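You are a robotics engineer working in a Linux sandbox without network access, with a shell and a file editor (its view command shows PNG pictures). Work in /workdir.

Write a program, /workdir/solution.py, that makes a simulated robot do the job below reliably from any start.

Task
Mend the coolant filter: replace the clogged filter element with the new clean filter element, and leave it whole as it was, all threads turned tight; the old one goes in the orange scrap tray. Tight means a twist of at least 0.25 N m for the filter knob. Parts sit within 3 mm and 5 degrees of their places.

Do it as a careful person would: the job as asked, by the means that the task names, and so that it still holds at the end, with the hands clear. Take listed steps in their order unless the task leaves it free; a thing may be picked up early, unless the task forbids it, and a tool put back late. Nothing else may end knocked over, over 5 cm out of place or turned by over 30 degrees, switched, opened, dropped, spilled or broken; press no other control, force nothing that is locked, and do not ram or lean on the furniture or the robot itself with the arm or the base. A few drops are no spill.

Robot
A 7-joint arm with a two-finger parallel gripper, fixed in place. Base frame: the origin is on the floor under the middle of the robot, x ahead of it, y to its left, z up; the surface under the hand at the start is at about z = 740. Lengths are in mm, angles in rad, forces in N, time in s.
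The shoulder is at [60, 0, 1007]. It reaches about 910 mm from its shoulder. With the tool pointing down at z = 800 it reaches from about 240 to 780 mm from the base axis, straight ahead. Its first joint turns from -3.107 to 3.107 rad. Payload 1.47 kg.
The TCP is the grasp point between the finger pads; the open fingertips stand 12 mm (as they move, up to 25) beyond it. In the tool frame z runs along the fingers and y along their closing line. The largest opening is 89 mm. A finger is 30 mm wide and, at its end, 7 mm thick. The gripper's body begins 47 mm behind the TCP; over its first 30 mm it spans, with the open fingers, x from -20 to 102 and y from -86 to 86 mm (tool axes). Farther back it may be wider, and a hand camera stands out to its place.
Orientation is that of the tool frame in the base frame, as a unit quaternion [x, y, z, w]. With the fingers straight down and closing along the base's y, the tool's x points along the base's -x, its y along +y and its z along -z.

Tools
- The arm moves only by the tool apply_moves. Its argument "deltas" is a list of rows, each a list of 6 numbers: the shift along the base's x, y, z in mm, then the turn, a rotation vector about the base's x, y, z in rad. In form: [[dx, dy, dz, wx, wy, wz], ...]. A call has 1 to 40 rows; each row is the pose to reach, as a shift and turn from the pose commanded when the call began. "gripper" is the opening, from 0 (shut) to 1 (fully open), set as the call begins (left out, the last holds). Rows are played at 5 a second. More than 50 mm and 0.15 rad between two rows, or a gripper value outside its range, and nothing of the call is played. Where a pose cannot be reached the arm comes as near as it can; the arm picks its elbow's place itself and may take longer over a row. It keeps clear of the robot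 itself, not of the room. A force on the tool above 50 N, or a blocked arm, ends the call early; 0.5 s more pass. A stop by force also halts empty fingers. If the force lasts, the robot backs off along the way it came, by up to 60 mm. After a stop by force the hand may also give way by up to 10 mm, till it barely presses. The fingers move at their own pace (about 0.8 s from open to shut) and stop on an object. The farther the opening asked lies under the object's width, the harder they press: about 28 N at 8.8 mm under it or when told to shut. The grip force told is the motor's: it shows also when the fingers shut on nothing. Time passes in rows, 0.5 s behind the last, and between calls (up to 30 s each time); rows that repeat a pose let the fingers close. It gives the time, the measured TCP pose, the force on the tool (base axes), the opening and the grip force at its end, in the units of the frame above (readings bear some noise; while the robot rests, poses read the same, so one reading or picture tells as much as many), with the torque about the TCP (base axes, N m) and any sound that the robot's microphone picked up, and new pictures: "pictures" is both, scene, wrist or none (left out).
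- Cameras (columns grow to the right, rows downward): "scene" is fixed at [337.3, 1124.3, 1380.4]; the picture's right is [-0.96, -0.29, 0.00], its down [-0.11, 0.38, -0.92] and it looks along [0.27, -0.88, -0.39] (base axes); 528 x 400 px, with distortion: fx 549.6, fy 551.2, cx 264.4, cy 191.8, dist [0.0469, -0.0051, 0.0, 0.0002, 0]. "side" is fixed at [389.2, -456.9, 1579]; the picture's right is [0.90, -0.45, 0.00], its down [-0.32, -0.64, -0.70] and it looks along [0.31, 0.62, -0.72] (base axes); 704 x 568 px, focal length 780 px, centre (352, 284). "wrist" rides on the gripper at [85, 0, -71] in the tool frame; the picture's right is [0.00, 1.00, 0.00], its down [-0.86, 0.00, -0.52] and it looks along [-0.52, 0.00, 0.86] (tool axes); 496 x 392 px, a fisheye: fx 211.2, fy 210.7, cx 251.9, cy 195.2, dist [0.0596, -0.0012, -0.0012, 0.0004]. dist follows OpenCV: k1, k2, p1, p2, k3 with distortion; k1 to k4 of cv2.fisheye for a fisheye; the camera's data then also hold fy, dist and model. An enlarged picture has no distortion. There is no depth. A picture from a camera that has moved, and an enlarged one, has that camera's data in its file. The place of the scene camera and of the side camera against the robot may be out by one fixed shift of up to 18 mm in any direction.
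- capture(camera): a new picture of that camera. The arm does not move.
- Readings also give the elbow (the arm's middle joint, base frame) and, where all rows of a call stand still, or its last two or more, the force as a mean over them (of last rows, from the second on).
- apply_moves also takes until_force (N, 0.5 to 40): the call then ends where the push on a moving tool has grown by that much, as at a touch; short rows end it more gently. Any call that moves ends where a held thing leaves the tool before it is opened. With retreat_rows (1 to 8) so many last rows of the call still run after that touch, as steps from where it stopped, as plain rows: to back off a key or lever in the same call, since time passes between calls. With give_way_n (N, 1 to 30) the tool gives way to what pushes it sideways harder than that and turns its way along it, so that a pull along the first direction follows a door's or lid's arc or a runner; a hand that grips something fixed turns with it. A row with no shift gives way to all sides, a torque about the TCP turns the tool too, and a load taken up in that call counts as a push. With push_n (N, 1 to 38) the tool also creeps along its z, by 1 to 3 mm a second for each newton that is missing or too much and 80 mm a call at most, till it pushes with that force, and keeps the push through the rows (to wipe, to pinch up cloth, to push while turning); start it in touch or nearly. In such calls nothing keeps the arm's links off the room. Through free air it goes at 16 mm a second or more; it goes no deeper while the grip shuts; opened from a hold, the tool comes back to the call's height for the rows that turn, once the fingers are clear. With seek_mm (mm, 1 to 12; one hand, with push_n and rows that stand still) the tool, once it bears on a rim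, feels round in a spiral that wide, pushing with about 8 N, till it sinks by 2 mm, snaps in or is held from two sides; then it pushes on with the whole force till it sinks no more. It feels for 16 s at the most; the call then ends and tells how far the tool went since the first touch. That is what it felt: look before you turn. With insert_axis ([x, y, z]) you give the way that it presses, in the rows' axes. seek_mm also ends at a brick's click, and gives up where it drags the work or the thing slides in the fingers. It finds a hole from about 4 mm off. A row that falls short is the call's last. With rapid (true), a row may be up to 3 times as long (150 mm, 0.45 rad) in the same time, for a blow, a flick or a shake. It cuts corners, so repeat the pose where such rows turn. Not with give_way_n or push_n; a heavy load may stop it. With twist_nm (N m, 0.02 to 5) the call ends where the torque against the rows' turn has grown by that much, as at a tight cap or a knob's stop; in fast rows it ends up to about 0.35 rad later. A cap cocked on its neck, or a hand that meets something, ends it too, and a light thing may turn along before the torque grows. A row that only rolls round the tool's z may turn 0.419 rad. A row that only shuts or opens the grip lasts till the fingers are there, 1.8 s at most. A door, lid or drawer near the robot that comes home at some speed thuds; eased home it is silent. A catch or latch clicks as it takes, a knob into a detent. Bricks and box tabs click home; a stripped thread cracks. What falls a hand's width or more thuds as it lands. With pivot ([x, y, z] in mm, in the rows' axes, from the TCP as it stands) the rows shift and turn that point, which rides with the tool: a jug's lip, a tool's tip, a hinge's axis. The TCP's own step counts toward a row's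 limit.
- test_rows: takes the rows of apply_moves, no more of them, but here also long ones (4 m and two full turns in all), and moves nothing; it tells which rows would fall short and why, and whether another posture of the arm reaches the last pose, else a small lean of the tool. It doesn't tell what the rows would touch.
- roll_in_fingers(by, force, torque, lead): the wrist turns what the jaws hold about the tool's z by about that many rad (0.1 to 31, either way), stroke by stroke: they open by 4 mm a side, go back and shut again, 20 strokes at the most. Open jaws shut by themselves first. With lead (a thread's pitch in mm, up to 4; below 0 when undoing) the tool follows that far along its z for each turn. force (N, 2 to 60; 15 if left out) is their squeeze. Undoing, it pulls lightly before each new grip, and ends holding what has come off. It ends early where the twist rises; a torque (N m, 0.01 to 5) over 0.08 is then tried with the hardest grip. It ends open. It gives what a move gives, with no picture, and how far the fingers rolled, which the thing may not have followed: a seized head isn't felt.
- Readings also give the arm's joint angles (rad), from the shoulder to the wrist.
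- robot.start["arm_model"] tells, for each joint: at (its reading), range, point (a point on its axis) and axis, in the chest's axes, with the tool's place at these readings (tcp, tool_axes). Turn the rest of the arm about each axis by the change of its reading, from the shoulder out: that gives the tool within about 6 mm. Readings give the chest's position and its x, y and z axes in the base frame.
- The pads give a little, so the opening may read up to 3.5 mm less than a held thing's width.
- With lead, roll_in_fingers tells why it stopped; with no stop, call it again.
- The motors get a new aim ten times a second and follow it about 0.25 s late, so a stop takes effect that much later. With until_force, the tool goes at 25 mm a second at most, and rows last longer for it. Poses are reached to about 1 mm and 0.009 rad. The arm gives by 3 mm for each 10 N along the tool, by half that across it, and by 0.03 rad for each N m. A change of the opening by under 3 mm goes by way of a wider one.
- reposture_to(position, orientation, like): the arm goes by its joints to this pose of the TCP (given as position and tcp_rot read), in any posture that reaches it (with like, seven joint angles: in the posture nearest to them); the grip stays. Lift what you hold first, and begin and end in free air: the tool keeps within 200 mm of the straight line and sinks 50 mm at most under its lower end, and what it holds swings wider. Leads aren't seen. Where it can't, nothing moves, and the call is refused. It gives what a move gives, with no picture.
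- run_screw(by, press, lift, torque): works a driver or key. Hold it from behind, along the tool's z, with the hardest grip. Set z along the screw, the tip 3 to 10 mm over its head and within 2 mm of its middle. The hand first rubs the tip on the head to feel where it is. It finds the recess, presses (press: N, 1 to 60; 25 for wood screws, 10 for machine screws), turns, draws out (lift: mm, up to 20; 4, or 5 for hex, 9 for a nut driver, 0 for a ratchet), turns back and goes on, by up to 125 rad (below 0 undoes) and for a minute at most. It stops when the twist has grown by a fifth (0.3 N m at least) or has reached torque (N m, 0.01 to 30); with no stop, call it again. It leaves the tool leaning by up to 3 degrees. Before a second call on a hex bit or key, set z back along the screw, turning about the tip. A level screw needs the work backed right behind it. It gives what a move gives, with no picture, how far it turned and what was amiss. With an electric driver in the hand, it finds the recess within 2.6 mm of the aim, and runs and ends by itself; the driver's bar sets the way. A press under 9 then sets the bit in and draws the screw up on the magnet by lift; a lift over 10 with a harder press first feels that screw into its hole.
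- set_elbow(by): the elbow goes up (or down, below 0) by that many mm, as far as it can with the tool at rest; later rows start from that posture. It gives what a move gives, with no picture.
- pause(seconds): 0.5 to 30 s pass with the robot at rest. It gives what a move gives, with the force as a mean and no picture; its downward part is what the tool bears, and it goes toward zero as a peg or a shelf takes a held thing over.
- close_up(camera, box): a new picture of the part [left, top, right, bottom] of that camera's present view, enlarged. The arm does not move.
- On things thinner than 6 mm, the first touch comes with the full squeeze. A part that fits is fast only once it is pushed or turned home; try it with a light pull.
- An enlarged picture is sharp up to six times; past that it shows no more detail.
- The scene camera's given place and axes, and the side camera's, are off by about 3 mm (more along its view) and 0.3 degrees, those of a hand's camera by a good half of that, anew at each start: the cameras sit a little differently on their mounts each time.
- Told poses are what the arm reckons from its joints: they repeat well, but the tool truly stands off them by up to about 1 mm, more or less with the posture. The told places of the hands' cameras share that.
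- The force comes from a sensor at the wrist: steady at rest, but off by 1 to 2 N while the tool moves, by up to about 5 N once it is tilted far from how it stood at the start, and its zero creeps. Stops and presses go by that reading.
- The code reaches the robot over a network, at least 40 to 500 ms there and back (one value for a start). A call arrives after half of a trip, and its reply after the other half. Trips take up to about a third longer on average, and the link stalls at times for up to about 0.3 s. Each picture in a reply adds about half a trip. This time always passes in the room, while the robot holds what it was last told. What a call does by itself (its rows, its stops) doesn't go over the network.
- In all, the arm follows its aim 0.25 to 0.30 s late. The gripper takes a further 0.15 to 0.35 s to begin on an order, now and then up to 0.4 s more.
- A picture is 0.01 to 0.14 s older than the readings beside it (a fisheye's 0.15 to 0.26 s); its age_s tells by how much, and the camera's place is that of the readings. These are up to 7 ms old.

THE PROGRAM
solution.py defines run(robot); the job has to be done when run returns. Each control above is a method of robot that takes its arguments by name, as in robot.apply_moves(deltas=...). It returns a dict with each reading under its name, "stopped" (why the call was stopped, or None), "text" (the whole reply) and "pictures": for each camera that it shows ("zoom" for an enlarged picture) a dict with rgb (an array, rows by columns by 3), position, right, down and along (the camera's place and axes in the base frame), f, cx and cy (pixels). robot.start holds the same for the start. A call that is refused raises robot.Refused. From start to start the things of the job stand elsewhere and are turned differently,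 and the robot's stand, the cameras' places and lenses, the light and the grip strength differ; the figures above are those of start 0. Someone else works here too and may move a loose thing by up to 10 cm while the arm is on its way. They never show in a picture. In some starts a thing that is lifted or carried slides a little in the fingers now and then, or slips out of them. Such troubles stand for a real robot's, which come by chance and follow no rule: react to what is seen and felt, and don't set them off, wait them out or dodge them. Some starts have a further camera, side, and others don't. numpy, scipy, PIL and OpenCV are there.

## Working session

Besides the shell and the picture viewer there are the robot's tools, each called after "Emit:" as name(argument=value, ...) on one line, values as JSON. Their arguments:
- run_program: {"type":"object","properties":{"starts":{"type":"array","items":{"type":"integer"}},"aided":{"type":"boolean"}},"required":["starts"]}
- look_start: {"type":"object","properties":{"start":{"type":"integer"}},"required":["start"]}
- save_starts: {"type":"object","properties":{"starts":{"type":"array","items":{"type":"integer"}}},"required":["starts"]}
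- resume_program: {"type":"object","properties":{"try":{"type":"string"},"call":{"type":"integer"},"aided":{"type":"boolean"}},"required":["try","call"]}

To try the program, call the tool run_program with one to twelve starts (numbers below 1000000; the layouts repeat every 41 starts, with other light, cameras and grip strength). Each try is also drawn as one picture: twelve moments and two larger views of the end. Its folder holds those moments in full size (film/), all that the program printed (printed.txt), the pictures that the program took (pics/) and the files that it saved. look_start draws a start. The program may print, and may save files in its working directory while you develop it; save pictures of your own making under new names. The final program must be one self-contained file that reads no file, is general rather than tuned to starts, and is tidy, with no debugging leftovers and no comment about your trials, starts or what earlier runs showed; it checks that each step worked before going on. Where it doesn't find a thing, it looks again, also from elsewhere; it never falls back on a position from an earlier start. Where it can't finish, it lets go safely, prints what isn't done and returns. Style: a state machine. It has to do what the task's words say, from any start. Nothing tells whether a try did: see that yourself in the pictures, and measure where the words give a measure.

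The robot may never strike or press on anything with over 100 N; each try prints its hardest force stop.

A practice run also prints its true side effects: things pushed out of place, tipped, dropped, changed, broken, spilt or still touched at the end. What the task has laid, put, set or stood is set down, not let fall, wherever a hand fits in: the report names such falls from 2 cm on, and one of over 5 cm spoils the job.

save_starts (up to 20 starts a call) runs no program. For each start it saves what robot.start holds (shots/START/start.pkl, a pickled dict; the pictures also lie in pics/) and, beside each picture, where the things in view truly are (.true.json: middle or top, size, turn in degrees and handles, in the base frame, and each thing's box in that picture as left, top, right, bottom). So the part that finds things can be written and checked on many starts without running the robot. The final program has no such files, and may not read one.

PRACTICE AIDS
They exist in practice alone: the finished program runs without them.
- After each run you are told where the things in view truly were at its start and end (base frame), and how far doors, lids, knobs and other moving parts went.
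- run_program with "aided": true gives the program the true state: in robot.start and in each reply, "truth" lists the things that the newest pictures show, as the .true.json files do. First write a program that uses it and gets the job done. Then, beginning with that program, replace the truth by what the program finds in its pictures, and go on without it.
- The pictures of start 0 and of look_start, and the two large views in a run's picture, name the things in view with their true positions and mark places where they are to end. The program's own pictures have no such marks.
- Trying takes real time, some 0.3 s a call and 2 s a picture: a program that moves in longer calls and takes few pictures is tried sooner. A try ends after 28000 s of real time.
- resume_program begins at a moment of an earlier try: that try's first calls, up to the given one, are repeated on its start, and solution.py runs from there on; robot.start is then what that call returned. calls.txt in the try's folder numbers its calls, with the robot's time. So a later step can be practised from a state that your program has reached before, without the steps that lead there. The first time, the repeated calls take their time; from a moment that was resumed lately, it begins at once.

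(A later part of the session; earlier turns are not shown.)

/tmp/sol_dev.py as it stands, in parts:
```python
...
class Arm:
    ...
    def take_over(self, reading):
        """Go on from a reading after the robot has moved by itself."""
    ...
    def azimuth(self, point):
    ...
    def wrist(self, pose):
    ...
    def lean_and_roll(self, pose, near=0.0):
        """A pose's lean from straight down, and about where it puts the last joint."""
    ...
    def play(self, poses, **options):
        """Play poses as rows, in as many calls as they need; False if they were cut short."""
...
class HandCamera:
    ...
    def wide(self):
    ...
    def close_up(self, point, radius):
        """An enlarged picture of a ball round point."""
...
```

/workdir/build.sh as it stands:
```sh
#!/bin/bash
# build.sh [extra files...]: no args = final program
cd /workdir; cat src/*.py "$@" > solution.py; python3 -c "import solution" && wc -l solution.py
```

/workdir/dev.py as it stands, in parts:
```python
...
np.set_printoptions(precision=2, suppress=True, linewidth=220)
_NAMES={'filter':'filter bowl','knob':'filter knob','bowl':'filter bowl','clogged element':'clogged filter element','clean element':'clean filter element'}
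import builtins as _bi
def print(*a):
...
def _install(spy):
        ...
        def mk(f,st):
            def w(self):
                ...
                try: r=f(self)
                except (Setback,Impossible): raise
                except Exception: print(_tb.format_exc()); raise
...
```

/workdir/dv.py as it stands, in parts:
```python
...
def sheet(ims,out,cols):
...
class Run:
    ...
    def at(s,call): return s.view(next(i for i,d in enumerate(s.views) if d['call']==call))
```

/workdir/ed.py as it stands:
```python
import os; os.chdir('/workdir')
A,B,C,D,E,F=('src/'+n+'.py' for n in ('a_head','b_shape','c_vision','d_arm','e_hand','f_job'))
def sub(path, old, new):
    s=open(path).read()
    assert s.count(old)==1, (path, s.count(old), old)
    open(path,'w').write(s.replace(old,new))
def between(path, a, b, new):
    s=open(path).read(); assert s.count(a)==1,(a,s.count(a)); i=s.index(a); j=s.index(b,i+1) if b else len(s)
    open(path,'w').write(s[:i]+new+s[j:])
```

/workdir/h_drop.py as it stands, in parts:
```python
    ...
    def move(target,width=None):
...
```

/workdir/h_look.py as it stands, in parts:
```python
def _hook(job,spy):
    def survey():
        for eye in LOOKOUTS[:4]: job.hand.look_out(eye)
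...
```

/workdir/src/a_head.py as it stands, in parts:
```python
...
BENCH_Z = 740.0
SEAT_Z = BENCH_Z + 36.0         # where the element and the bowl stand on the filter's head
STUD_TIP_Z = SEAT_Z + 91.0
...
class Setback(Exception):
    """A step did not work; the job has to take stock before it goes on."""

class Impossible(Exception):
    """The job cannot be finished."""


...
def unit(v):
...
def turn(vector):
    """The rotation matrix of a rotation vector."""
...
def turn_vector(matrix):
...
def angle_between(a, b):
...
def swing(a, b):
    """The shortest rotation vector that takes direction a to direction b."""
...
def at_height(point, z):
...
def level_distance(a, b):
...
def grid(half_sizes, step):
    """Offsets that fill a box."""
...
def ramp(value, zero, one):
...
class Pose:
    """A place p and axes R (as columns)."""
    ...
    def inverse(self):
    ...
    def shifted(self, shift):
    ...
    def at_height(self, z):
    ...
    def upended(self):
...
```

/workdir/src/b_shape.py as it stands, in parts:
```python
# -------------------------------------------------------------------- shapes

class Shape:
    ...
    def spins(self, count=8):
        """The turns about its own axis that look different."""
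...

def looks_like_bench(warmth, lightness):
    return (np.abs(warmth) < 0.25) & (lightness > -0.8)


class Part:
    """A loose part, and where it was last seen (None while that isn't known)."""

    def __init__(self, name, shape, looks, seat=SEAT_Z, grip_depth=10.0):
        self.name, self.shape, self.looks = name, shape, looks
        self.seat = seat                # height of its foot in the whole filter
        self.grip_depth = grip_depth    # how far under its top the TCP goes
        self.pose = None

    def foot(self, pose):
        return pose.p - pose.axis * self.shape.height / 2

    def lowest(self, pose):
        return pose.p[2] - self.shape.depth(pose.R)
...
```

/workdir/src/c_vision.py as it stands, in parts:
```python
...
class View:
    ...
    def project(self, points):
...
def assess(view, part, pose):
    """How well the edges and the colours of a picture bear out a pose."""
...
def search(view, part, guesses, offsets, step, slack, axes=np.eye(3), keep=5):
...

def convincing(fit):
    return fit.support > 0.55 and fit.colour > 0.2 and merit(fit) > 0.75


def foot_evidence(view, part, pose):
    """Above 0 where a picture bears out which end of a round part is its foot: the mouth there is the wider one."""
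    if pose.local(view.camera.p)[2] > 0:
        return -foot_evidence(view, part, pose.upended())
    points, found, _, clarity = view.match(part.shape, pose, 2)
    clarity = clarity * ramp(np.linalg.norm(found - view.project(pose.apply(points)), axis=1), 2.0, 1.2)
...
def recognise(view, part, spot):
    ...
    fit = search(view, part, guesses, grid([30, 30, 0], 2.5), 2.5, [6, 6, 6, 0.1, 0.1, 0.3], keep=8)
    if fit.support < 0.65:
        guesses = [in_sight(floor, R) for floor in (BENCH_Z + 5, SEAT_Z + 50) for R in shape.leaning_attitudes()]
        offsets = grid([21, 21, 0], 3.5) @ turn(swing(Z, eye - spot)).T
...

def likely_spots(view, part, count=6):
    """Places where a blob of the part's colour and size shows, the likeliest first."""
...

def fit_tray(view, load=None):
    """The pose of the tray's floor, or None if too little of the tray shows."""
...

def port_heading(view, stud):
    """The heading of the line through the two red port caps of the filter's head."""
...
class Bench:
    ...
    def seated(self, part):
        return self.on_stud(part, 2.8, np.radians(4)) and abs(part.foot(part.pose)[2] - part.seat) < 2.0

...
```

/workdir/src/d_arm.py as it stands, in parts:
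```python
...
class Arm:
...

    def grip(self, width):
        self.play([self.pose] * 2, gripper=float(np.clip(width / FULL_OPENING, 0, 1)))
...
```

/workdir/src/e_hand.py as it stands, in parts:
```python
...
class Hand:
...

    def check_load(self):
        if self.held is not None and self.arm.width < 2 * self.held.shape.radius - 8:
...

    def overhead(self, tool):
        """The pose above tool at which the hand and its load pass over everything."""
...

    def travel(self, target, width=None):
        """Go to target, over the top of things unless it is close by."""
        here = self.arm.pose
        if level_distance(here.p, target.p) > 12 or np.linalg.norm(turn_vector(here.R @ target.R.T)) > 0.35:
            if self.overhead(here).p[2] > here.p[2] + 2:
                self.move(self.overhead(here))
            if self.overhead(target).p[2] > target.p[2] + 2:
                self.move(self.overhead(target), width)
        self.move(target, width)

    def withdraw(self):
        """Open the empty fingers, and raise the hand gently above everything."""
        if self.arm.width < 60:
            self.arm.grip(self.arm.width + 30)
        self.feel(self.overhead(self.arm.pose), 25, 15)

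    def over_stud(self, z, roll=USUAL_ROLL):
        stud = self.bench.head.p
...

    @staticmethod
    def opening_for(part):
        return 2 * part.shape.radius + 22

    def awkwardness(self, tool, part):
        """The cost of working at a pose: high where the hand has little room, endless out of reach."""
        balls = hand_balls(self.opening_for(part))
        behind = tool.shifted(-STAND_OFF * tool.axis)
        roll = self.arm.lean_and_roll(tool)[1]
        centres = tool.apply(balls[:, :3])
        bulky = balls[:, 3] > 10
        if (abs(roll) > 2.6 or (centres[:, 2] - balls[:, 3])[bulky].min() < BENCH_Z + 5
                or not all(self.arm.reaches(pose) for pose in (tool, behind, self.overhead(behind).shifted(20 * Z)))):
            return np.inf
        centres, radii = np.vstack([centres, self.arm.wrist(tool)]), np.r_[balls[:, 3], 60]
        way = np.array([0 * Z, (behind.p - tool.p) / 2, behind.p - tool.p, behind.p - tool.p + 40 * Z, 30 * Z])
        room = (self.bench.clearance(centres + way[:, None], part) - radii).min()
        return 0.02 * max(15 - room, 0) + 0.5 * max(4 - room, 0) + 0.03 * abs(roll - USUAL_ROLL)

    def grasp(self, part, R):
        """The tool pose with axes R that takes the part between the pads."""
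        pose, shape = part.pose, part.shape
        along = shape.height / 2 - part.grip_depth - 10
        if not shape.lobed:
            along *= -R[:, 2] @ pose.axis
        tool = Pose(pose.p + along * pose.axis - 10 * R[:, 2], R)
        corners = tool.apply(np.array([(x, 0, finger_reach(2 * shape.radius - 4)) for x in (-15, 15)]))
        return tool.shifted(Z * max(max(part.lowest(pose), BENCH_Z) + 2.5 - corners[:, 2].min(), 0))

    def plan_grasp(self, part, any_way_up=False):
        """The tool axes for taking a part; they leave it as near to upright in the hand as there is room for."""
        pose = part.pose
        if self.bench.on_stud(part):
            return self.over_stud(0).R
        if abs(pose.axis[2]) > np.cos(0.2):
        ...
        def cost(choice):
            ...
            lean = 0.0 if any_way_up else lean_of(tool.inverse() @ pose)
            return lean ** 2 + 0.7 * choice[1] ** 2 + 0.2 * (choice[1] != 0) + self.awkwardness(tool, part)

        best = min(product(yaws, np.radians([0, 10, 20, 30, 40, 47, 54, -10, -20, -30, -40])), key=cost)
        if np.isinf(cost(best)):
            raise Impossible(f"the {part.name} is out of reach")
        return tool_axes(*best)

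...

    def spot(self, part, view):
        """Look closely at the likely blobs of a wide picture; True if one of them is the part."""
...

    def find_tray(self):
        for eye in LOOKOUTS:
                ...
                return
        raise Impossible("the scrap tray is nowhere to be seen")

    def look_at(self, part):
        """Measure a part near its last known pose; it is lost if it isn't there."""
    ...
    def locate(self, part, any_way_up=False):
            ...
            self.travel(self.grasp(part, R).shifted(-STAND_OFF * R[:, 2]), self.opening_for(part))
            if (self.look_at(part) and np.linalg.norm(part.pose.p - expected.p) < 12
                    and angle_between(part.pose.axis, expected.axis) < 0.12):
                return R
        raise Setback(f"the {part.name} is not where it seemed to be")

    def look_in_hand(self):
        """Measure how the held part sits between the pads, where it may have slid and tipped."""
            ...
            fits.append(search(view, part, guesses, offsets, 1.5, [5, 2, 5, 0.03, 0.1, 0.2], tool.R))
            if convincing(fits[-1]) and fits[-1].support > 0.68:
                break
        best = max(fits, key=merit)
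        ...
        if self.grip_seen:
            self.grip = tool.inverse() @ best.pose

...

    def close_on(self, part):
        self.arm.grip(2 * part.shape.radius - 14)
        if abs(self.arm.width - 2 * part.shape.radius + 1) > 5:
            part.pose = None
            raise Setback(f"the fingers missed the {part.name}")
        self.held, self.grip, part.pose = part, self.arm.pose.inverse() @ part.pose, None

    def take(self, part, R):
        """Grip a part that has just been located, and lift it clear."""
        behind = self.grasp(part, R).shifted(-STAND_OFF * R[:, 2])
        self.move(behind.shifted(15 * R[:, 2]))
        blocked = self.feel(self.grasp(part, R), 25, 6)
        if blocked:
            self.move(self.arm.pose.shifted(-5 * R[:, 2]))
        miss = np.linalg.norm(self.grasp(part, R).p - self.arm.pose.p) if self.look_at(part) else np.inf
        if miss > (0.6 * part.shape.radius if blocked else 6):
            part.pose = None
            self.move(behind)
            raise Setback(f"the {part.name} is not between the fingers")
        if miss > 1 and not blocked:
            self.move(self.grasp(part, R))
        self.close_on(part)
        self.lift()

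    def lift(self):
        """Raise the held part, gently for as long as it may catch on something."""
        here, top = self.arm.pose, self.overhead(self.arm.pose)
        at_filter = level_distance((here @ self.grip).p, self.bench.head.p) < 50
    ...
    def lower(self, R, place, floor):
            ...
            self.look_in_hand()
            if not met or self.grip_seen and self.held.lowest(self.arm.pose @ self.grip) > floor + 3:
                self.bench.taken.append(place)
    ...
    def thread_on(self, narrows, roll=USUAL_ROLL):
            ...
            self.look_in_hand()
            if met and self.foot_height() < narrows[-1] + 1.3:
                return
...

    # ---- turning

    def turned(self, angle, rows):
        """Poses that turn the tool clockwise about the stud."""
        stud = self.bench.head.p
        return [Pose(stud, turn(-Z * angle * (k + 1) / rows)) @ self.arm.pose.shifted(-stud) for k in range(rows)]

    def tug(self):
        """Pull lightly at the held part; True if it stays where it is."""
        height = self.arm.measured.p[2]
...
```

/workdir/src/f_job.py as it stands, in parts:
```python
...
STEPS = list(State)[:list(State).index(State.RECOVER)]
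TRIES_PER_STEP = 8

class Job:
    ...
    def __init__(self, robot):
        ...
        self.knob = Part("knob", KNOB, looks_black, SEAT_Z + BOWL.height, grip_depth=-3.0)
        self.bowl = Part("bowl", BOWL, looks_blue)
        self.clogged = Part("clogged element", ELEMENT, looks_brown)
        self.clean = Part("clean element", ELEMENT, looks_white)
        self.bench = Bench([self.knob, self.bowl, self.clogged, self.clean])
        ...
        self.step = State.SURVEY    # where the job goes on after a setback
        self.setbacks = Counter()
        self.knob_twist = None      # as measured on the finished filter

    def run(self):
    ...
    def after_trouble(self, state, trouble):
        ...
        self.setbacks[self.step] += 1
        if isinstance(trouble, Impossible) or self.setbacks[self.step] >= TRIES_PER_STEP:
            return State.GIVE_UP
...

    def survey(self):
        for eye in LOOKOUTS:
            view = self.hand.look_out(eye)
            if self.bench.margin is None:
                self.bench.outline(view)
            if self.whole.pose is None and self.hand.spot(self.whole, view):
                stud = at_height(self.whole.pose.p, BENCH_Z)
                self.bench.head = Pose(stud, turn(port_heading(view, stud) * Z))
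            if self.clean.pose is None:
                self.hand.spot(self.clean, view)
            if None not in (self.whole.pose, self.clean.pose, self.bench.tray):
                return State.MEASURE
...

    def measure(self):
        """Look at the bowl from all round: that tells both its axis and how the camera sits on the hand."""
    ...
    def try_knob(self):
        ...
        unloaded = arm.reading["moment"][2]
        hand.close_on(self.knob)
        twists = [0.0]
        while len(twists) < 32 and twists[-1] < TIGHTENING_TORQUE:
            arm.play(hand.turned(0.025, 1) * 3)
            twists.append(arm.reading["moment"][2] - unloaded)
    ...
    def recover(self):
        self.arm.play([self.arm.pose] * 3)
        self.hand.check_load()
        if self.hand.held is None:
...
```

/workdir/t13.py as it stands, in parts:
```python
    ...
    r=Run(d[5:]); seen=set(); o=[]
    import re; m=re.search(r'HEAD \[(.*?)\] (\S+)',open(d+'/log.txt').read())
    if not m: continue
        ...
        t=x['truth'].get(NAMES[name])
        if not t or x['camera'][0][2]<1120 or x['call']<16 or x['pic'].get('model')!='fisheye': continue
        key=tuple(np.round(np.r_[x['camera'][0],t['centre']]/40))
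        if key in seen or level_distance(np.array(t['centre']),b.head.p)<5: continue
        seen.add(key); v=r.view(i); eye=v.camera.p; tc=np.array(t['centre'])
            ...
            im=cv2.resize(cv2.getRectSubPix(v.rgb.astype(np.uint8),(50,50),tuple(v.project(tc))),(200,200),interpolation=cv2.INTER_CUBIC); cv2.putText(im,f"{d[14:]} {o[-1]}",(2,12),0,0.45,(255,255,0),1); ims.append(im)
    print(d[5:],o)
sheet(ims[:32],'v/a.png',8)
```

View /workdir/v/a.png

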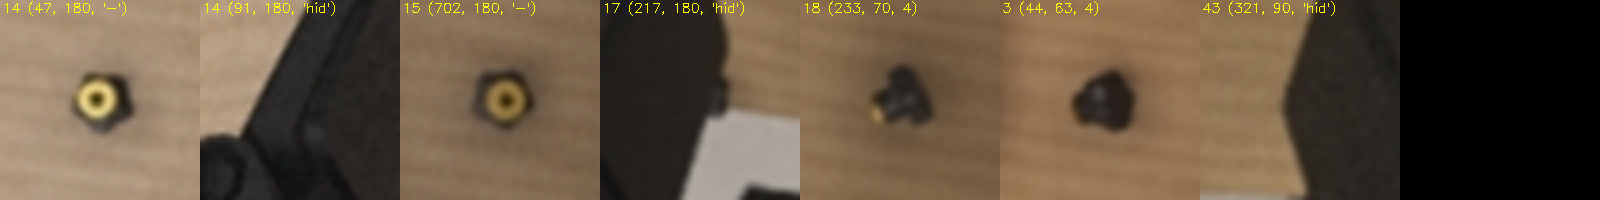

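```bash
cd /workdir && python3 - <<'E'
from ed import *
# ---- parts
between(B,'class Part:','    def foot(','''class Part:
    """A loose part, and where it was last seen (None while that isn't known)."""

    def __init__(self, name, shape, looks, seat=SEAT_Z, grip_depth=10.0, ends_alike=False):
        self.name, self.shape, self.looks = name, shape, looks
        self.seat = seat                # height of its foot in the whole filter
        self.grip_depth = grip_depth    # how far under its top the TCP goes
        self.ends_alike = ends_alike    # it has a right way up that its outline doesn't tell
        self.pose = None
        self.foot_belief = 0.0          # evidence that pose has the ends the right way round
        self.failed_grasps = []         # tool poses that came to nothing since it was last held

''')
sub(B,'''def looks_like_bench(''','''def looks_odd(warmth, lightness):
    return ramp(np.abs(warmth) + 0.35 * np.abs(lightness), 0.2, 0.4)


def looks_like_bench(''')
# ---- vision
between(C,'def convincing(','def foot_evidence','''def convincing(fit):
    return fit.support > 0.55 and merit(fit) > 0.75


def certain(fit):
    return fit.support > 0.68 and convincing(fit)


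''')
sub(C,'    if fit.support < 0.65:\n','    if not certain(fit):\n')
between(C,'def likely_spots(','def fit_tray','''def likely_spots(view, part, bench, count=6):
    """Places where a blob of the part's colour and size shows, the likeliest first."""
    z = BENCH_Z + part.shape.height / 2
    points, eye = map_points(z), view.camera.p
    colours, shown = from_above(view, z)
    unlikely = map_value(beyond_bench(view), eye + (points - eye) * (BENCH_Z - eye[2]) / (z - eye[2]))
    unlikely |= level_distance(points, 0 * Z) > 930
    likeness = np.maximum(part.looks(*colours), 0.5 * looks_odd(*colours)) * shown * np.where(unlikely, 0.3, 1.0)
    size = part.shape.radius / CELL
    blobs = ndimage.gaussian_filter(likeness, 0.6 * size) - 0.7 * ndimage.gaussian_filter(likeness, 2 * size)
    peaks = (blobs == ndimage.maximum_filter(blobs, int(3 * size))) & (blobs > 0.1)
    spots, scores = points[peaks], blobs[peaks]
    if bench.head is not None:
        sight_lines = spots + np.arange(-15, 150, 5)[:, None, None] * unit(eye - spots)
        scores[bench.clearance(sight_lines).min(0) < 2] *= 0.4
    return spots[np.argsort(-scores)[:count]]


''')
sub(C,"abs(part.foot(part.pose)[2] - part.seat) < 2.0","-4 < part.foot(part.pose)[2] - part.seat < 2.5")
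# ---- arm
sub(D,'''    def grip(self, width):''','''    def wound_up(self):
        """Whether the shoulder has turned away from the tool, which costs reach and accuracy."""
        return abs(self.reading["joint angles"][0] - self.azimuth(self.wrist(self.pose))) > 0.7

    def unwind(self):
        """Turn the shoulder toward the tool, which points down in free air."""
        roll = self.lean_and_roll(self.pose)[1]
        like = [float(self.azimuth(self.pose.p)), 0.2, 0.0, self.reading["joint angles"][3], 0.0, 1.3, float(roll)]
        self.take_over(self.robot.reposture_to(position=self.pose.p.tolist(), like=like,
                                               orientation=Rotation.from_matrix(self.pose.R).as_quat().tolist()))

    def grip(self, width):''')
# ---- hand
between(E,'    def check_load(','    def overhead(','''    def notice_slip(self):
        """The part that has left the fingers, if one has."""
        if self.held is None or self.arm.width > 2 * self.held.shape.radius - 8:
            return None
        part, self.held = self.held, None
        return part

    def check_load(self):
        part = self.notice_slip()
        if part is not None:
            raise Setback(f"the {part.name} slipped out of the fingers")

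''')
between(E,'    def travel(','    def withdraw(','''    def travel(self, target, width=None):
        """Go to target, over the top of things unless it is close by."""
        arm, here = self.arm, self.arm.pose
        if level_distance(here.p, target.p) > 12 or np.linalg.norm(turn_vector(here.R @ target.R.T)) > 0.35:
            if self.overhead(here).p[2] > here.p[2] + 2:
                self.move(self.overhead(here))
            far_out = level_distance(arm.wrist(target), arm.shoulder) > 380
            if not (far_out and arm.wound_up()):
                self.move(self.overhead(target), width)
            if far_out and arm.wound_up():
                turning_place = at_height(560 * unit(at_height(target.p, 0)), STUD_TIP_Z + 190)
                self.move(Pose(turning_place, turn(swing(target.axis, -Z)) @ target.R), width)
                arm.unwind()
                self.move(self.overhead(target))
        self.move(target, width)

''')
sub(E,'''            return lean ** 2 + 0.7 * choice[1] ** 2 + 0.2 * (choice[1] != 0) + self.awkwardness(tool, part)
''','''            failures = sum(np.linalg.norm(failed.p - tool.p) < 20 and np.linalg.norm(failed.R - tool.R) < 0.3
                           for failed in part.failed_grasps)
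            return (lean ** 2 + 0.7 * choice[1] ** 2 + 0.2 * (choice[1] != 0) + 0.5 * failures ** 2
                    + self.awkwardness(tool, part))
''')
sub(E,'''            raise Impossible(f"the {part.name} is out of reach")
''','''            part.give_up_on(pose)
            raise Setback(f"the {part.name} is out of reach")
''')
sub(B,'''    def foot(self, pose):''','''    def give_up_on(self, grasp):
        """Forget where the part is, and remember that this grasp came to nothing."""
        self.failed_grasps.append(grasp)
        self.pose = None

    def foot(self, pose):''')
between(E,'    def spot(','    def find_tray(','''    def sightings(self, part):
        """Go from lookout to lookout, and look closely at every blob that may be the part."""
        for eye in LOOKOUTS:
            for spot in likely_spots(self.look_out(eye), part, self.bench):
                fit = recognise(self.camera.close_up(spot, 85), part, spot)
                if convincing(fit) and fit.colour > 0.2:
                    yield fit

    def find(self, part):
        """Search the bench for a part; a doubtful sighting counts only if there is no better one."""
        part.pose, part.foot_belief = None, 0.0
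        doubtful = []
        for fit in self.sightings(part):
            if certain(fit):
                part.pose = fit.pose
                return
            if all(level_distance(failed.p, fit.pose.p) > 30 for failed in part.failed_grasps):
                doubtful.append(fit)
        if not doubtful:
            raise Lost(f"the {part.name} is nowhere to be seen")
        part.pose = max(doubtful, key=merit).pose

''')
sub(E,'raise Impossible("the scrap','raise Lost("the scrap')
between(A,'class Impossible','# -------','''class Lost(Setback):
    """A search of the whole bench has found nothing."""


''')
between(E,'    def look_at(','    def look_in_hand(','''    @staticmethod
    def right_way_round(view, part, pose):
        """The pose, turned end for end if the pictures since the part was found speak for that."""
        if part.ends_alike:
            part.foot_belief = min(part.foot_belief + foot_evidence(view, part, pose), 0.7)
            if part.foot_belief < -0.08:
                part.foot_belief *= -1
                return pose.upended()
        return pose

    def look_at(self, part):
        """Measure a part near its last known pose; False if it doesn't show there."""
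        pose, shape = part.pose, part.shape
        view = self.camera.close_up(pose.p, shape.height / 2 + 35)
        fit = search(view, part, [Pose(pose.p, pose.R @ spin) for spin in shape.spins()], grid([10, 10, 6], 2), 2,
                     [5, 5, 5, 0.05, 0.05, 0.3])
        if convincing(fit):
            part.pose = self.right_way_round(view, part, fit.pose)
        return convincing(fit)

    def locate(self, part, any_way_up=False):
        """Bring the open hand behind the part and measure it; gives the tool axes for taking it."""
        for _ in range(5):
            if part.pose is None:
                self.find(part)
            expected, R = part.pose, self.plan_grasp(part, any_way_up)
            self.travel(self.grasp(part, R).shifted(-STAND_OFF * R[:, 2]), self.opening_for(part))
            if not self.look_at(part):
                part.give_up_on(self.grasp(part, R))
            elif np.linalg.norm(part.pose.p - expected.p) < 12 and angle_between(part.pose.axis, expected.axis) < 0.12:
                return R
        raise Setback(f"the {part.name} is not where it seemed to be")

''')
sub(E,'''            if convincing(fits[-1]) and fits[-1].support > 0.68:
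''','''            if certain(fits[-1]):
''')
sub(E,"self.grip = tool.inverse() @ best.pose","self.grip = tool.inverse() @ self.right_way_round(view, part, best.pose)")
between(E,'    def close_on(','    def lift(','''    def close_on(self, part):
        self.arm.grip(2 * part.shape.radius - 14)
        if abs(self.arm.width - 2 * part.shape.radius + 1) > 5:
            part.give_up_on(self.arm.pose)
            raise Setback(f"the fingers missed the {part.name}")
        self.held, self.grip = part, self.arm.pose.inverse() @ part.pose
        part.pose, part.failed_grasps = None, []

    def take(self, part, R):
        """Grip a part that has just been located, and lift it clear."""
        aim = self.grasp(part, R)
        self.move(aim.shifted((15 - STAND_OFF) * aim.axis))
        blocked = self.feel(aim, 25, 6)
        if blocked:
            self.move(self.arm.pose.shifted(-5 * aim.axis))
        seen = self.look_at(part)
        miss = np.linalg.norm(self.grasp(part, R).p - self.arm.pose.p)
        if miss > (0.6 * part.shape.radius * seen if blocked else 6):
            part.give_up_on(aim)
            self.move(aim.shifted(-STAND_OFF * aim.axis))
            raise Setback(f"the {part.name} is not between the fingers")
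        if miss > 1 and not blocked:
            self.move(self.grasp(part, R))
        self.close_on(part)
        self.lift()

''')
sub(E,'''80.0)
        self.look_at(part)
''','''80.0)
        if not self.look_at(part):
            part.pose = None
''')
sub(E,"> floor + 3:","> floor + 4.5:")
sub(E,"narrows[-1] + 1.3:","narrows[-1] + 1.3 + 0.3 * attempt:")
between(E,'''


    # ---- turning''','    def tug(','''
    # ---- turning

    def turned(self, angle, rows):
        """Poses that turn the held part clockwise about the upright through its foot."""
        foot = self.held.foot(self.arm.pose @ self.grip)
        return [Pose(foot, turn(-Z * angle * (k + 1) / rows)) @ self.arm.pose.shifted(-foot) for k in range(rows)]

''')
# ---- job
sub(F,'TRIES_PER_STEP = 8','TRIES_PER_STEP = 12\nSEARCHES_IN_VAIN = 3')
sub(F,'BOWL, looks_blue)','BOWL, looks_blue, ends_alike=True)')
sub(F,'looks_white)','looks_white, ends_alike=True)')
sub(F,'''        self.setbacks = Counter()
''','''        self.setbacks = Counter()
        self.vain_searches = 0
''')
sub(F,'''        if isinstance(trouble, Impossible) or self.setbacks''','''        self.vain_searches += isinstance(trouble, Lost)
        if self.vain_searches >= SEARCHES_IN_VAIN or self.setbacks''')
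between(F,'    def survey(','    def measure(','''    def survey(self):
        self.bench.outline(self.hand.look_out(LOOKOUTS[0]))
        self.hand.find(self.whole)
        stud = at_height(self.whole.pose.p, BENCH_Z)
        self.bench.head = Pose(stud, turn(port_heading(self.camera.wide(), stud) * Z))
        self.hand.find(self.clean)
        if self.bench.tray is None:
            self.hand.find_tray()
        return State.MEASURE

''')
sub(F,'''        hand.close_on(self.knob)
        twists''','''        hand.close_on(self.knob)
        arm.play([arm.measured] * 2)
        hand.look_in_hand()
        twists''')
sub('dev.py','except (Setback,Impossible)','except Setback')
E
./build.sh dev.py h_drop.py; python3 t13.py knob 013; python3 t13.py bowl 013;  python3 t13.py 'clean element' 013; python3 t13.py 'clogged element' 013 011; cat t5.py wides.py
```

```text
1604 solution.py
013_start14 []
from wides import *
ims=[]
for v in wides():
    if v.tool.p[2]<1000: continue
    t=v.truth; eye=v.camera.p; s=v.name
    for part,n in ((new,'clean filter element'),(whole,'filter bowl')) if v.d['call']<20 else ((old,'clogged filter element'),):
        c=np.array(t[n]['centre']); sp=likely_spots(v,part,30); z=BENCH_Z+part.shape.height/2; c2=eye+(c-eye)*(z-eye[2])/(c[2]-eye[2])
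        d=level_distance(sp,c2); k=np.flatnonzero(d<35)
        if not len(k) or k[0]>0 or d[k[0]]>22: s+=f'  {part.name} rank {k[:1]} d={d.min():.0f} vis={v.shows(c)}'
    tr=fit_tray(v); e=None if tr is None else level_distance(tr.p,np.array(t['orange scrap tray']['top']))
    if e is None or e>9: s+=f"  TRAY {e} vis={v.shows(np.array(t['orange scrap tray']['top']))}"
    if s!=v.name: print(s)
    if v.name in ('011_start3@3','012_start57@3','012_start17@3','012_start14@3'):
        im=v.sample(v.rgb,v.project(map_points(740))).astype(np.uint8); b=beyond_bench(v); im[b]=im[b]//2+np.array([100,0,0],np.uint8)
        ims.append(cv2.resize(im[::-1,::-1],None,fx=2,fy=2))
sheet(ims,'v/a.png',2)
from dv import *
def wides(pats=('009*','011*','012*')):
    out=[]
    for pat in pats:
      for d in sorted(glob.glob('runs/'+pat)):
        c=d+'/wides.pkl'
        if not os.path.exists(c):
            r=Run(d[5:]); L=[]
            for i,x in enumerate(r.views):
                if x['pic'].get('model')=='fisheye':
                    v=r.view(i); L.append((v.file,x,v.bench_colour))
            pickle.dump(L,open(c,'wb'))
        for f,x,b in pickle.load(open(c,'rb')):
            pic=dict(x['pic']); pic['rgb']=np.array(Image.open(f).convert('RGB'))
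            v=View(pic,Pose(*x['camera']),Pose(*x['tool']),x['width'],b); v.d=x; v.name=d[5:]+'@%d'%x['call']; v.truth=x['truth']; yield vTraceback (most recent call last):
  File "/workdir/t13.py", line 17, in <module>
    S=likely_spots(v,part,count=20) if 'bench' not in likely_spots.__code__.co_varnames else likely_spots(v,part,b,count=20)
                                                                                             ~~~~~~~~~~~~^^^^^^^^^^^^^^^^^^^
  File "<string>", line 573, in likely_spots
  File "<string>", line 628, in clearance
  File "<string>", line 533, in map_value
AttributeError: 'NoneType' object has no attribute 'shape'
Traceback (most recent call last):
  File "/workdir/t13.py", line 17, in <module>
    S=likely_spots(v,part,count=20) if 'bench' not in likely_spots.__code__.co_varnames else likely_spots(v,part,b,count=20)
                                                                                             ~~~~~~~~~~~~^^^^^^^^^^^^^^^^^^^
  File "<string>", line 573, in likely_spots
  File "<string>", line 628, in clearance
  File "<string>", line 533, in map_value
AttributeError: 'NoneType' object has no attribute 'shape'
Traceback (most recent call last):
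  File "/workdir/t13.py", line 17, in <module>
    S=likely_spots(v,part,count=20) if 'bench' not in likely_spots.__code__.co_varnames else likely_spots(v,part,b,count=20)
                                                                                             ~~~~~~~~~~~~^^^^^^^^^^^^^^^^^^^
  File "<string>", line 573, in likely_spots
  File "<string>", line 628, in clearance
  File "<string>", line 533, in map_value
AttributeError: 'NoneType' object has no attribute 'shape'
Traceback (most recent call last):
  File "/workdir/t13.py", line 17, in <module>
    S=likely_spots(v,part,count=20) if 'bench' not in likely_spots.__code__.co_varnames else likely_spots(v,part,b,count=20)
                                                                                             ~~~~~~~~~~~~^^^^^^^^^^^^^^^^^^^
  File "<string>", line 573, in likely_spots
  File "<string>", line 628, in clearance
  File "<string>", line 533, in map_value
AttributeError: 'NoneType' object has no attribute 'shape'
```

```bash
cd /workdir && python3 - <<'E'
from ed import *
sub(F,'''        self.bench.outline(self.hand.look_out(LOOKOUTS[0]))
''','''        view = self.hand.look_out(LOOKOUTS[0])
        self.bench.outline(view)
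''')
sub(F,'port_heading(self.camera.wide(), stud)','port_heading(view, stud)')
sub(F,'self.hand.check_load()','self.hand.notice_slip()')
sub('t13.py','''    for i,x in enumerate''','''    b.outline(r.view(0)); b.tray=fit_tray(r.view(0))
    for i,x in enumerate''')
sub('t13.py'," or x['call']<16","")
sub('t13.py',"level_distance(np.array(t['centre']),b.head.p)<5: continue","(name!='filter' and level_distance(np.array(t['centre']),b.head.p)<5) or (name=='filter' and i): continue\n        if name=='filter': b.head=None")
sub('t13.py',"NAMES={","NAMES={'filter':'filter bowl',")
sub('t13.py',"    print(d[5:],o)","    print(d[14:],' '.join('%s/%s:%s'%x for x in o),end=' | ')")
sub('t13.py',"sheet(ims","print('\\n')\nif ims: sheet(ims")
E
python3 t13.py knob 013; python3 t13.py bowl 013;  python3 t13.py 'clean element' 013 011 012; python3 t13.py 'clogged element' 013 011; python3 t13.py filter 013 011 012
```

```text
14 47/180:4 91/180:hid | 15 114/0:0 702/180:8 | 17 65/0:0 217/180:hid | 18 116/0:0 233/70:1 | 19 44/0:0 | 3 44/63:0 | 41 108/0:1 | 42 64/0:0 118/0:1 | 43 252/0:0 321/90:hid | 46 93/0:1 | 47 93/0:0 | 48 70/0:0 | 

14  | 15 114/0:0 | 17 65/0:0 | 18 116/0:0 | 19 120/0:0 206/90:0 246/0:0 | 3  | 41 108/0:0 | 42 64/90:0 | 43 252/90:0 | 46 93/0:0 162/90:0 | 47 93/0:0 | 48 70/180:0 | 

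0 3/0:0 | 10 3/0:0 7/0:0 9/0:13 11/0:0 | 11 3/0:0 7/0:0 9/0:0 11/0:0 | 12 3/0:0 | 13 3/0:0 | 2 3/0:0 7/0:0 99/0:0 | 3 3/0:0 10/0:0 12/0:1 14/0:0 | 5 3/0:0 | 6 3/0:0 | 7 3/0:0 | 8 3/0:0 8/0:0 97/0:0 | 9 3/0:0 | 14 3/0:0 91/0:0 | 15 3/0:0 114/104:0 | 17 3/0:0 | 18 3/0:0 116/90:0 | 19 3/0:0 | 3 3/0:0 | 41 3/0:0 | 42 3/0:0 94/0:0 118/90:0 | 43 3/0:0 | 46 3/0:0 | 47 3/0:0 138/0:0 158/0:0 | 48 3/0:0 | 

0 205/0:0 | 10 213/0:0 | 11 214/0:0 | 12 201/0:0 | 13 209/0:0 | 2 99/0:0 | 3  | 5 210/0:0 | 6 221/0:0 | 7 219/0:0 | 8 97/0:0 | 9 203/0:0 | 14  | 15 114/0:0 | 17 217/0:0 | 18 116/0:0 | 19 184/0:0 | 3  | 41 108/0:0 | 42 94/0:0 | 43 252/0:0 | 46 93/90:0 162/90:0 | 47 93/90:0 138/90:0 | 48  | 

0 3/0:0 | 10 3/0:0 | 11 3/0:0 | 12 3/0:0 | 13 3/0:0 | 2 3/0:0 | 3 3/0:0 | 5 3/0:0 | 6 3/0:0 | 7 3/0:0 | 8 3/0:0 | 9 3/0:0 | 14 3/0:0 | 15 3/0:0 | 17 3/0:0 | 18 3/0:0 | 19 3/0:0 | 3 3/0:0 | 41 3/0:0 | 42 3/0:0 | 43 3/0:0 | 46 3/0:0 | 47 3/0:0 | 48 3/0:0 | 
```

```bash
cd /workdir && cat > t9.py <<'E'
from dv import *
import re
ims=[]
for run,c in (('013_start15',702),('013_start14',47)):
    r=Run(run); view=r.at(c); part=knob
    m=re.search(r'HEAD \[(.*?)\] (\S+)',open(r.dir+'/log.txt').read()); b=Bench([]); b.head=Pose([float(x) for x in m.group(1).split()],turn(np.radians(float(m.group(2)))*Z)); b.outline(r.view(0)); b.tray=fit_tray(r.view(0))
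    S=likely_spots(view,part,b,12); im=cv2.resize(view.rgb.astype(np.uint8),None,fx=1.6,fy=1.6)
    for k,u in enumerate(view.project(S)*1.6): cv2.circle(im,tuple(u.astype(int)),3,(0,255,0),-1); cv2.putText(im,str(k),tuple(u.astype(int)+5),0,.5,(0,255,0),1)
    ims.append(im); ims.append(cv2.resize(np.repeat(255*np.maximum(part.looks(*view.colours),.5*looks_odd(*view.colours))[...,None],3,-1).astype(np.uint8),None,fx=1.6,fy=1.6))
sheet(ims,'v/a.png',2)
E
python3 t9.py
```

```text
(no output)
```

View /workdir/v/a.png

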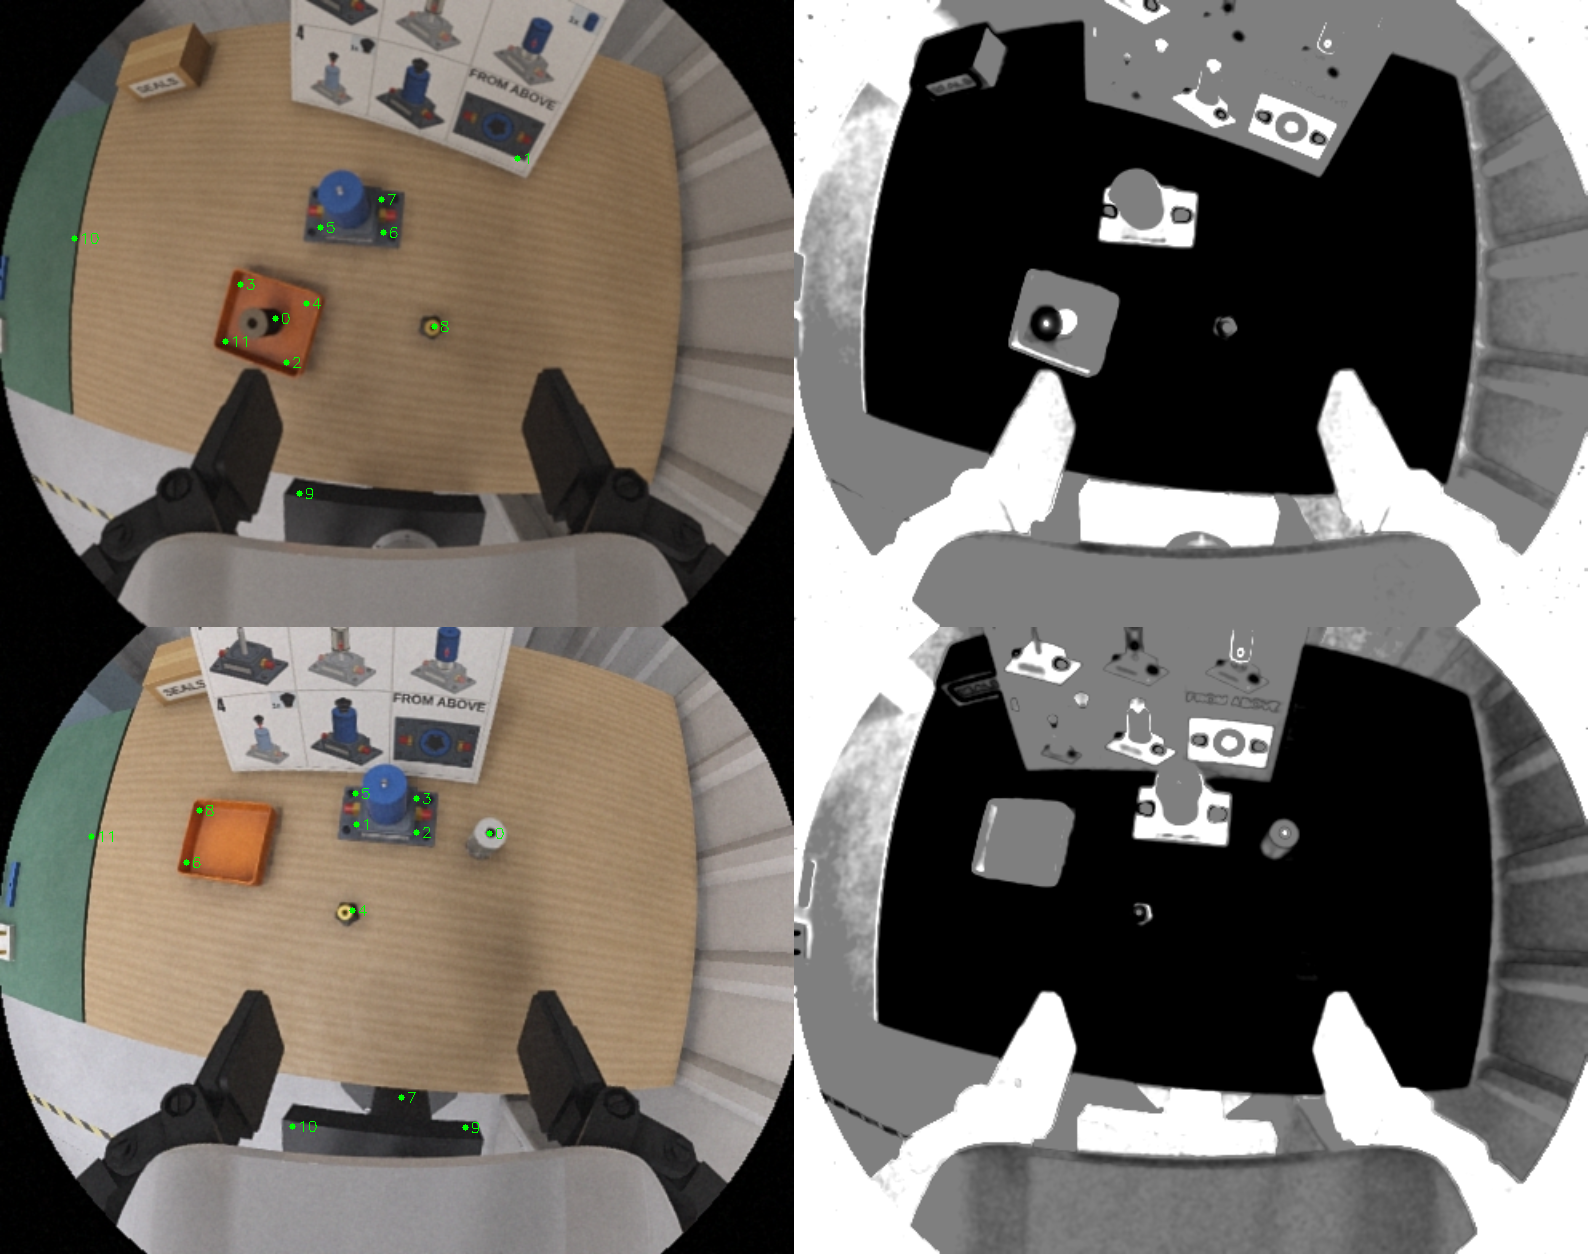

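```bash
cd /workdir && python3 - <<'E'
from ed import *
between(C,'    likeness = np.maximum(part.looks','    peaks = (blobs','''    weight, size = shown * np.where(unlikely, 0.3, 1.0), part.shape.radius / CELL

    def standing_out(layer, surround):
        inner, outer = (ndimage.gaussian_filter(layer * weight, spread * size) for spread in (0.6, 2))
        return np.maximum(inner - surround * outer, 0)

    blobs = standing_out(part.looks(*colours), 0.7) + standing_out(ndimage.grey_closing(looks_odd(*colours), 5), 1.8)
''')
sub(B,'0.35 * np.abs(lightness), 0.2, 0.4','0.4 * np.abs(lightness), 0.2, 0.35')
E
python3 t13.py knob 013; python3 t13.py bowl 013;  python3 t13.py 'clean element' 013 011; python3 t13.py 'clogged element' 013 011; python3 t13.py filter 013 011; ./build.sh dev.py h_drop.py
```

```text
14 47/180:1 91/180:hid | 15 114/0:0 702/180:1 | 17 65/0:0 217/180:hid | 18 116/0:0 233/70:0 | 19 44/0:0 | 3 44/63:0 | 41 108/0:0 | 42 64/0:0 118/0:0 | 43 252/0:0 321/90:hid | 46 93/0:0 | 47 93/0:0 | 48 70/0:0 | 

14  | 15 114/0:0 | 17 65/0:0 | 18 116/0:0 | 19 120/0:0 206/90:0 246/0:0 | 3  | 41 108/0:0 | 42 64/90:0 | 43 252/90:0 | 46 93/0:0 162/90:0 | 47 93/0:0 | 48 70/180:0 | 

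0 3/0:0 | 10 3/0:0 7/0:0 9/0:4 11/0:0 | 11 3/0:0 7/0:0 9/0:0 11/0:0 | 12 3/0:0 | 13 3/0:0 | 2 3/0:0 7/0:0 99/0:0 | 3 3/0:1 10/0:1 12/0:3 14/0:- | 5 3/0:0 | 6 3/0:0 | 7 3/0:0 | 8 3/0:0 8/0:0 97/0:0 | 9 3/0:0 | 14 3/0:0 91/0:0 | 15 3/0:0 114/104:1 | 17 3/0:0 | 18 3/0:0 116/90:0 | 19 3/0:0 | 3 3/0:0 | 41 3/0:0 | 42 3/0:0 94/0:0 118/90:0 | 43 3/0:0 | 46 3/0:0 | 47 3/0:0 138/0:0 158/0:0 | 48 3/0:0 | 

0 205/0:0 | 10 213/0:0 | 11 214/0:0 | 12 201/0:0 | 13 209/0:0 | 2 99/0:2 | 3  | 5 210/0:0 | 6 221/0:0 | 7 219/0:0 | 8 97/0:1 | 9 203/0:0 | 14  | 15 114/0:0 | 17 217/0:0 | 18 116/0:1 | 19 184/0:0 | 3  | 41 108/0:1 | 42 94/0:0 | 43 252/0:1 | 46 93/90:1 162/90:1 | 47 93/90:0 138/90:0 | 48  | 

0 3/0:0 | 10 3/0:0 | 11 3/0:0 | 12 3/0:0 | 13 3/0:0 | 2 3/0:0 | 3 3/0:0 | 5 3/0:0 | 6 3/0:0 | 7 3/0:0 | 8 3/0:0 | 9 3/0:0 | 14 3/0:0 | 15 3/0:0 | 17 3/0:0 | 18 3/0:0 | 19 3/0:0 | 3 3/0:0 | 41 3/0:0 | 42 3/0:0 | 43 3/0:0 | 46 3/0:0 | 47 3/0:0 | 48 3/0:0 | 

1609 solution.py
```

```bash
cd /workdir && python3 - <<'E'
from ed import *
between(E,'''        for eye in LOOKOUTS:
            for spot in''','    def find(','''        twins = [other for other in self.bench.parts if other.shape is part.shape and other is not part]
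        for eye in LOOKOUTS:
            for spot in likely_spots(self.look_out(eye), part, self.bench):
                view = self.camera.close_up(spot, 85)
                fit = recognise(view, part, spot)
                if convincing(fit) and fit.colour > max([0.2] + [assess(view, t, fit.pose).colour for t in twins]):
                    yield fit

''')
E
cat > t14.py <<'E'
from dv import *
import sys
o={'clean element':[],'clogged element':[]}
for d in sorted(sum((glob.glob('runs/%s*'%p) for p in sys.argv[1:]),[])):
    r=Run(d[5:]); seen=set()
    for f in r.fits:
        x=r.views[f['view']]; t=f['truth']
        if f['part'] in o and t and x['camera'][0][2]>1120 and f['sup']>.55 and np.linalg.norm(f['p']-t['centre'])<15 and tuple(t['centre']) not in seen:
            seen.add(tuple(t['centre'])); v=r.view(f['view']); p=Pose(f['p'],f['R']); a,b=assess(v,new,p).colour,assess(v,old,p).colour
            o[f['part']].append((round(float(a-b),2),round(float(a),2),round(float(b),2),d[5:],f['call'],round(float(f['sup']),2)))
print(sorted(o['clean element'])[:4]); print(sorted(o['clogged element'])[-4:])
E
python3 t14.py 011 013; ./build.sh dev.py h_drop.py
```

```text
[(0.66, 0.7, 0.04, '013_start41', 109, 0.89), (0.94, 1.0, 0.06, '013_start18', 5, 0.87), (0.95, 0.92, -0.02, '013_start15', 115, 0.67), (0.96, 0.98, 0.02, '013_start17', 5, 0.86)]
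[(-0.07, 0.48, 0.55, '013_start47', 94, 0.8), (-0.04, 0.5, 0.55, '013_start47', 275, 0.79), (-0.01, 0.34, 0.35, '013_start18', 371, 0.89), (0.0, 0.36, 0.36, '011_start10', 215, 0.9)]
1611 solution.py
```

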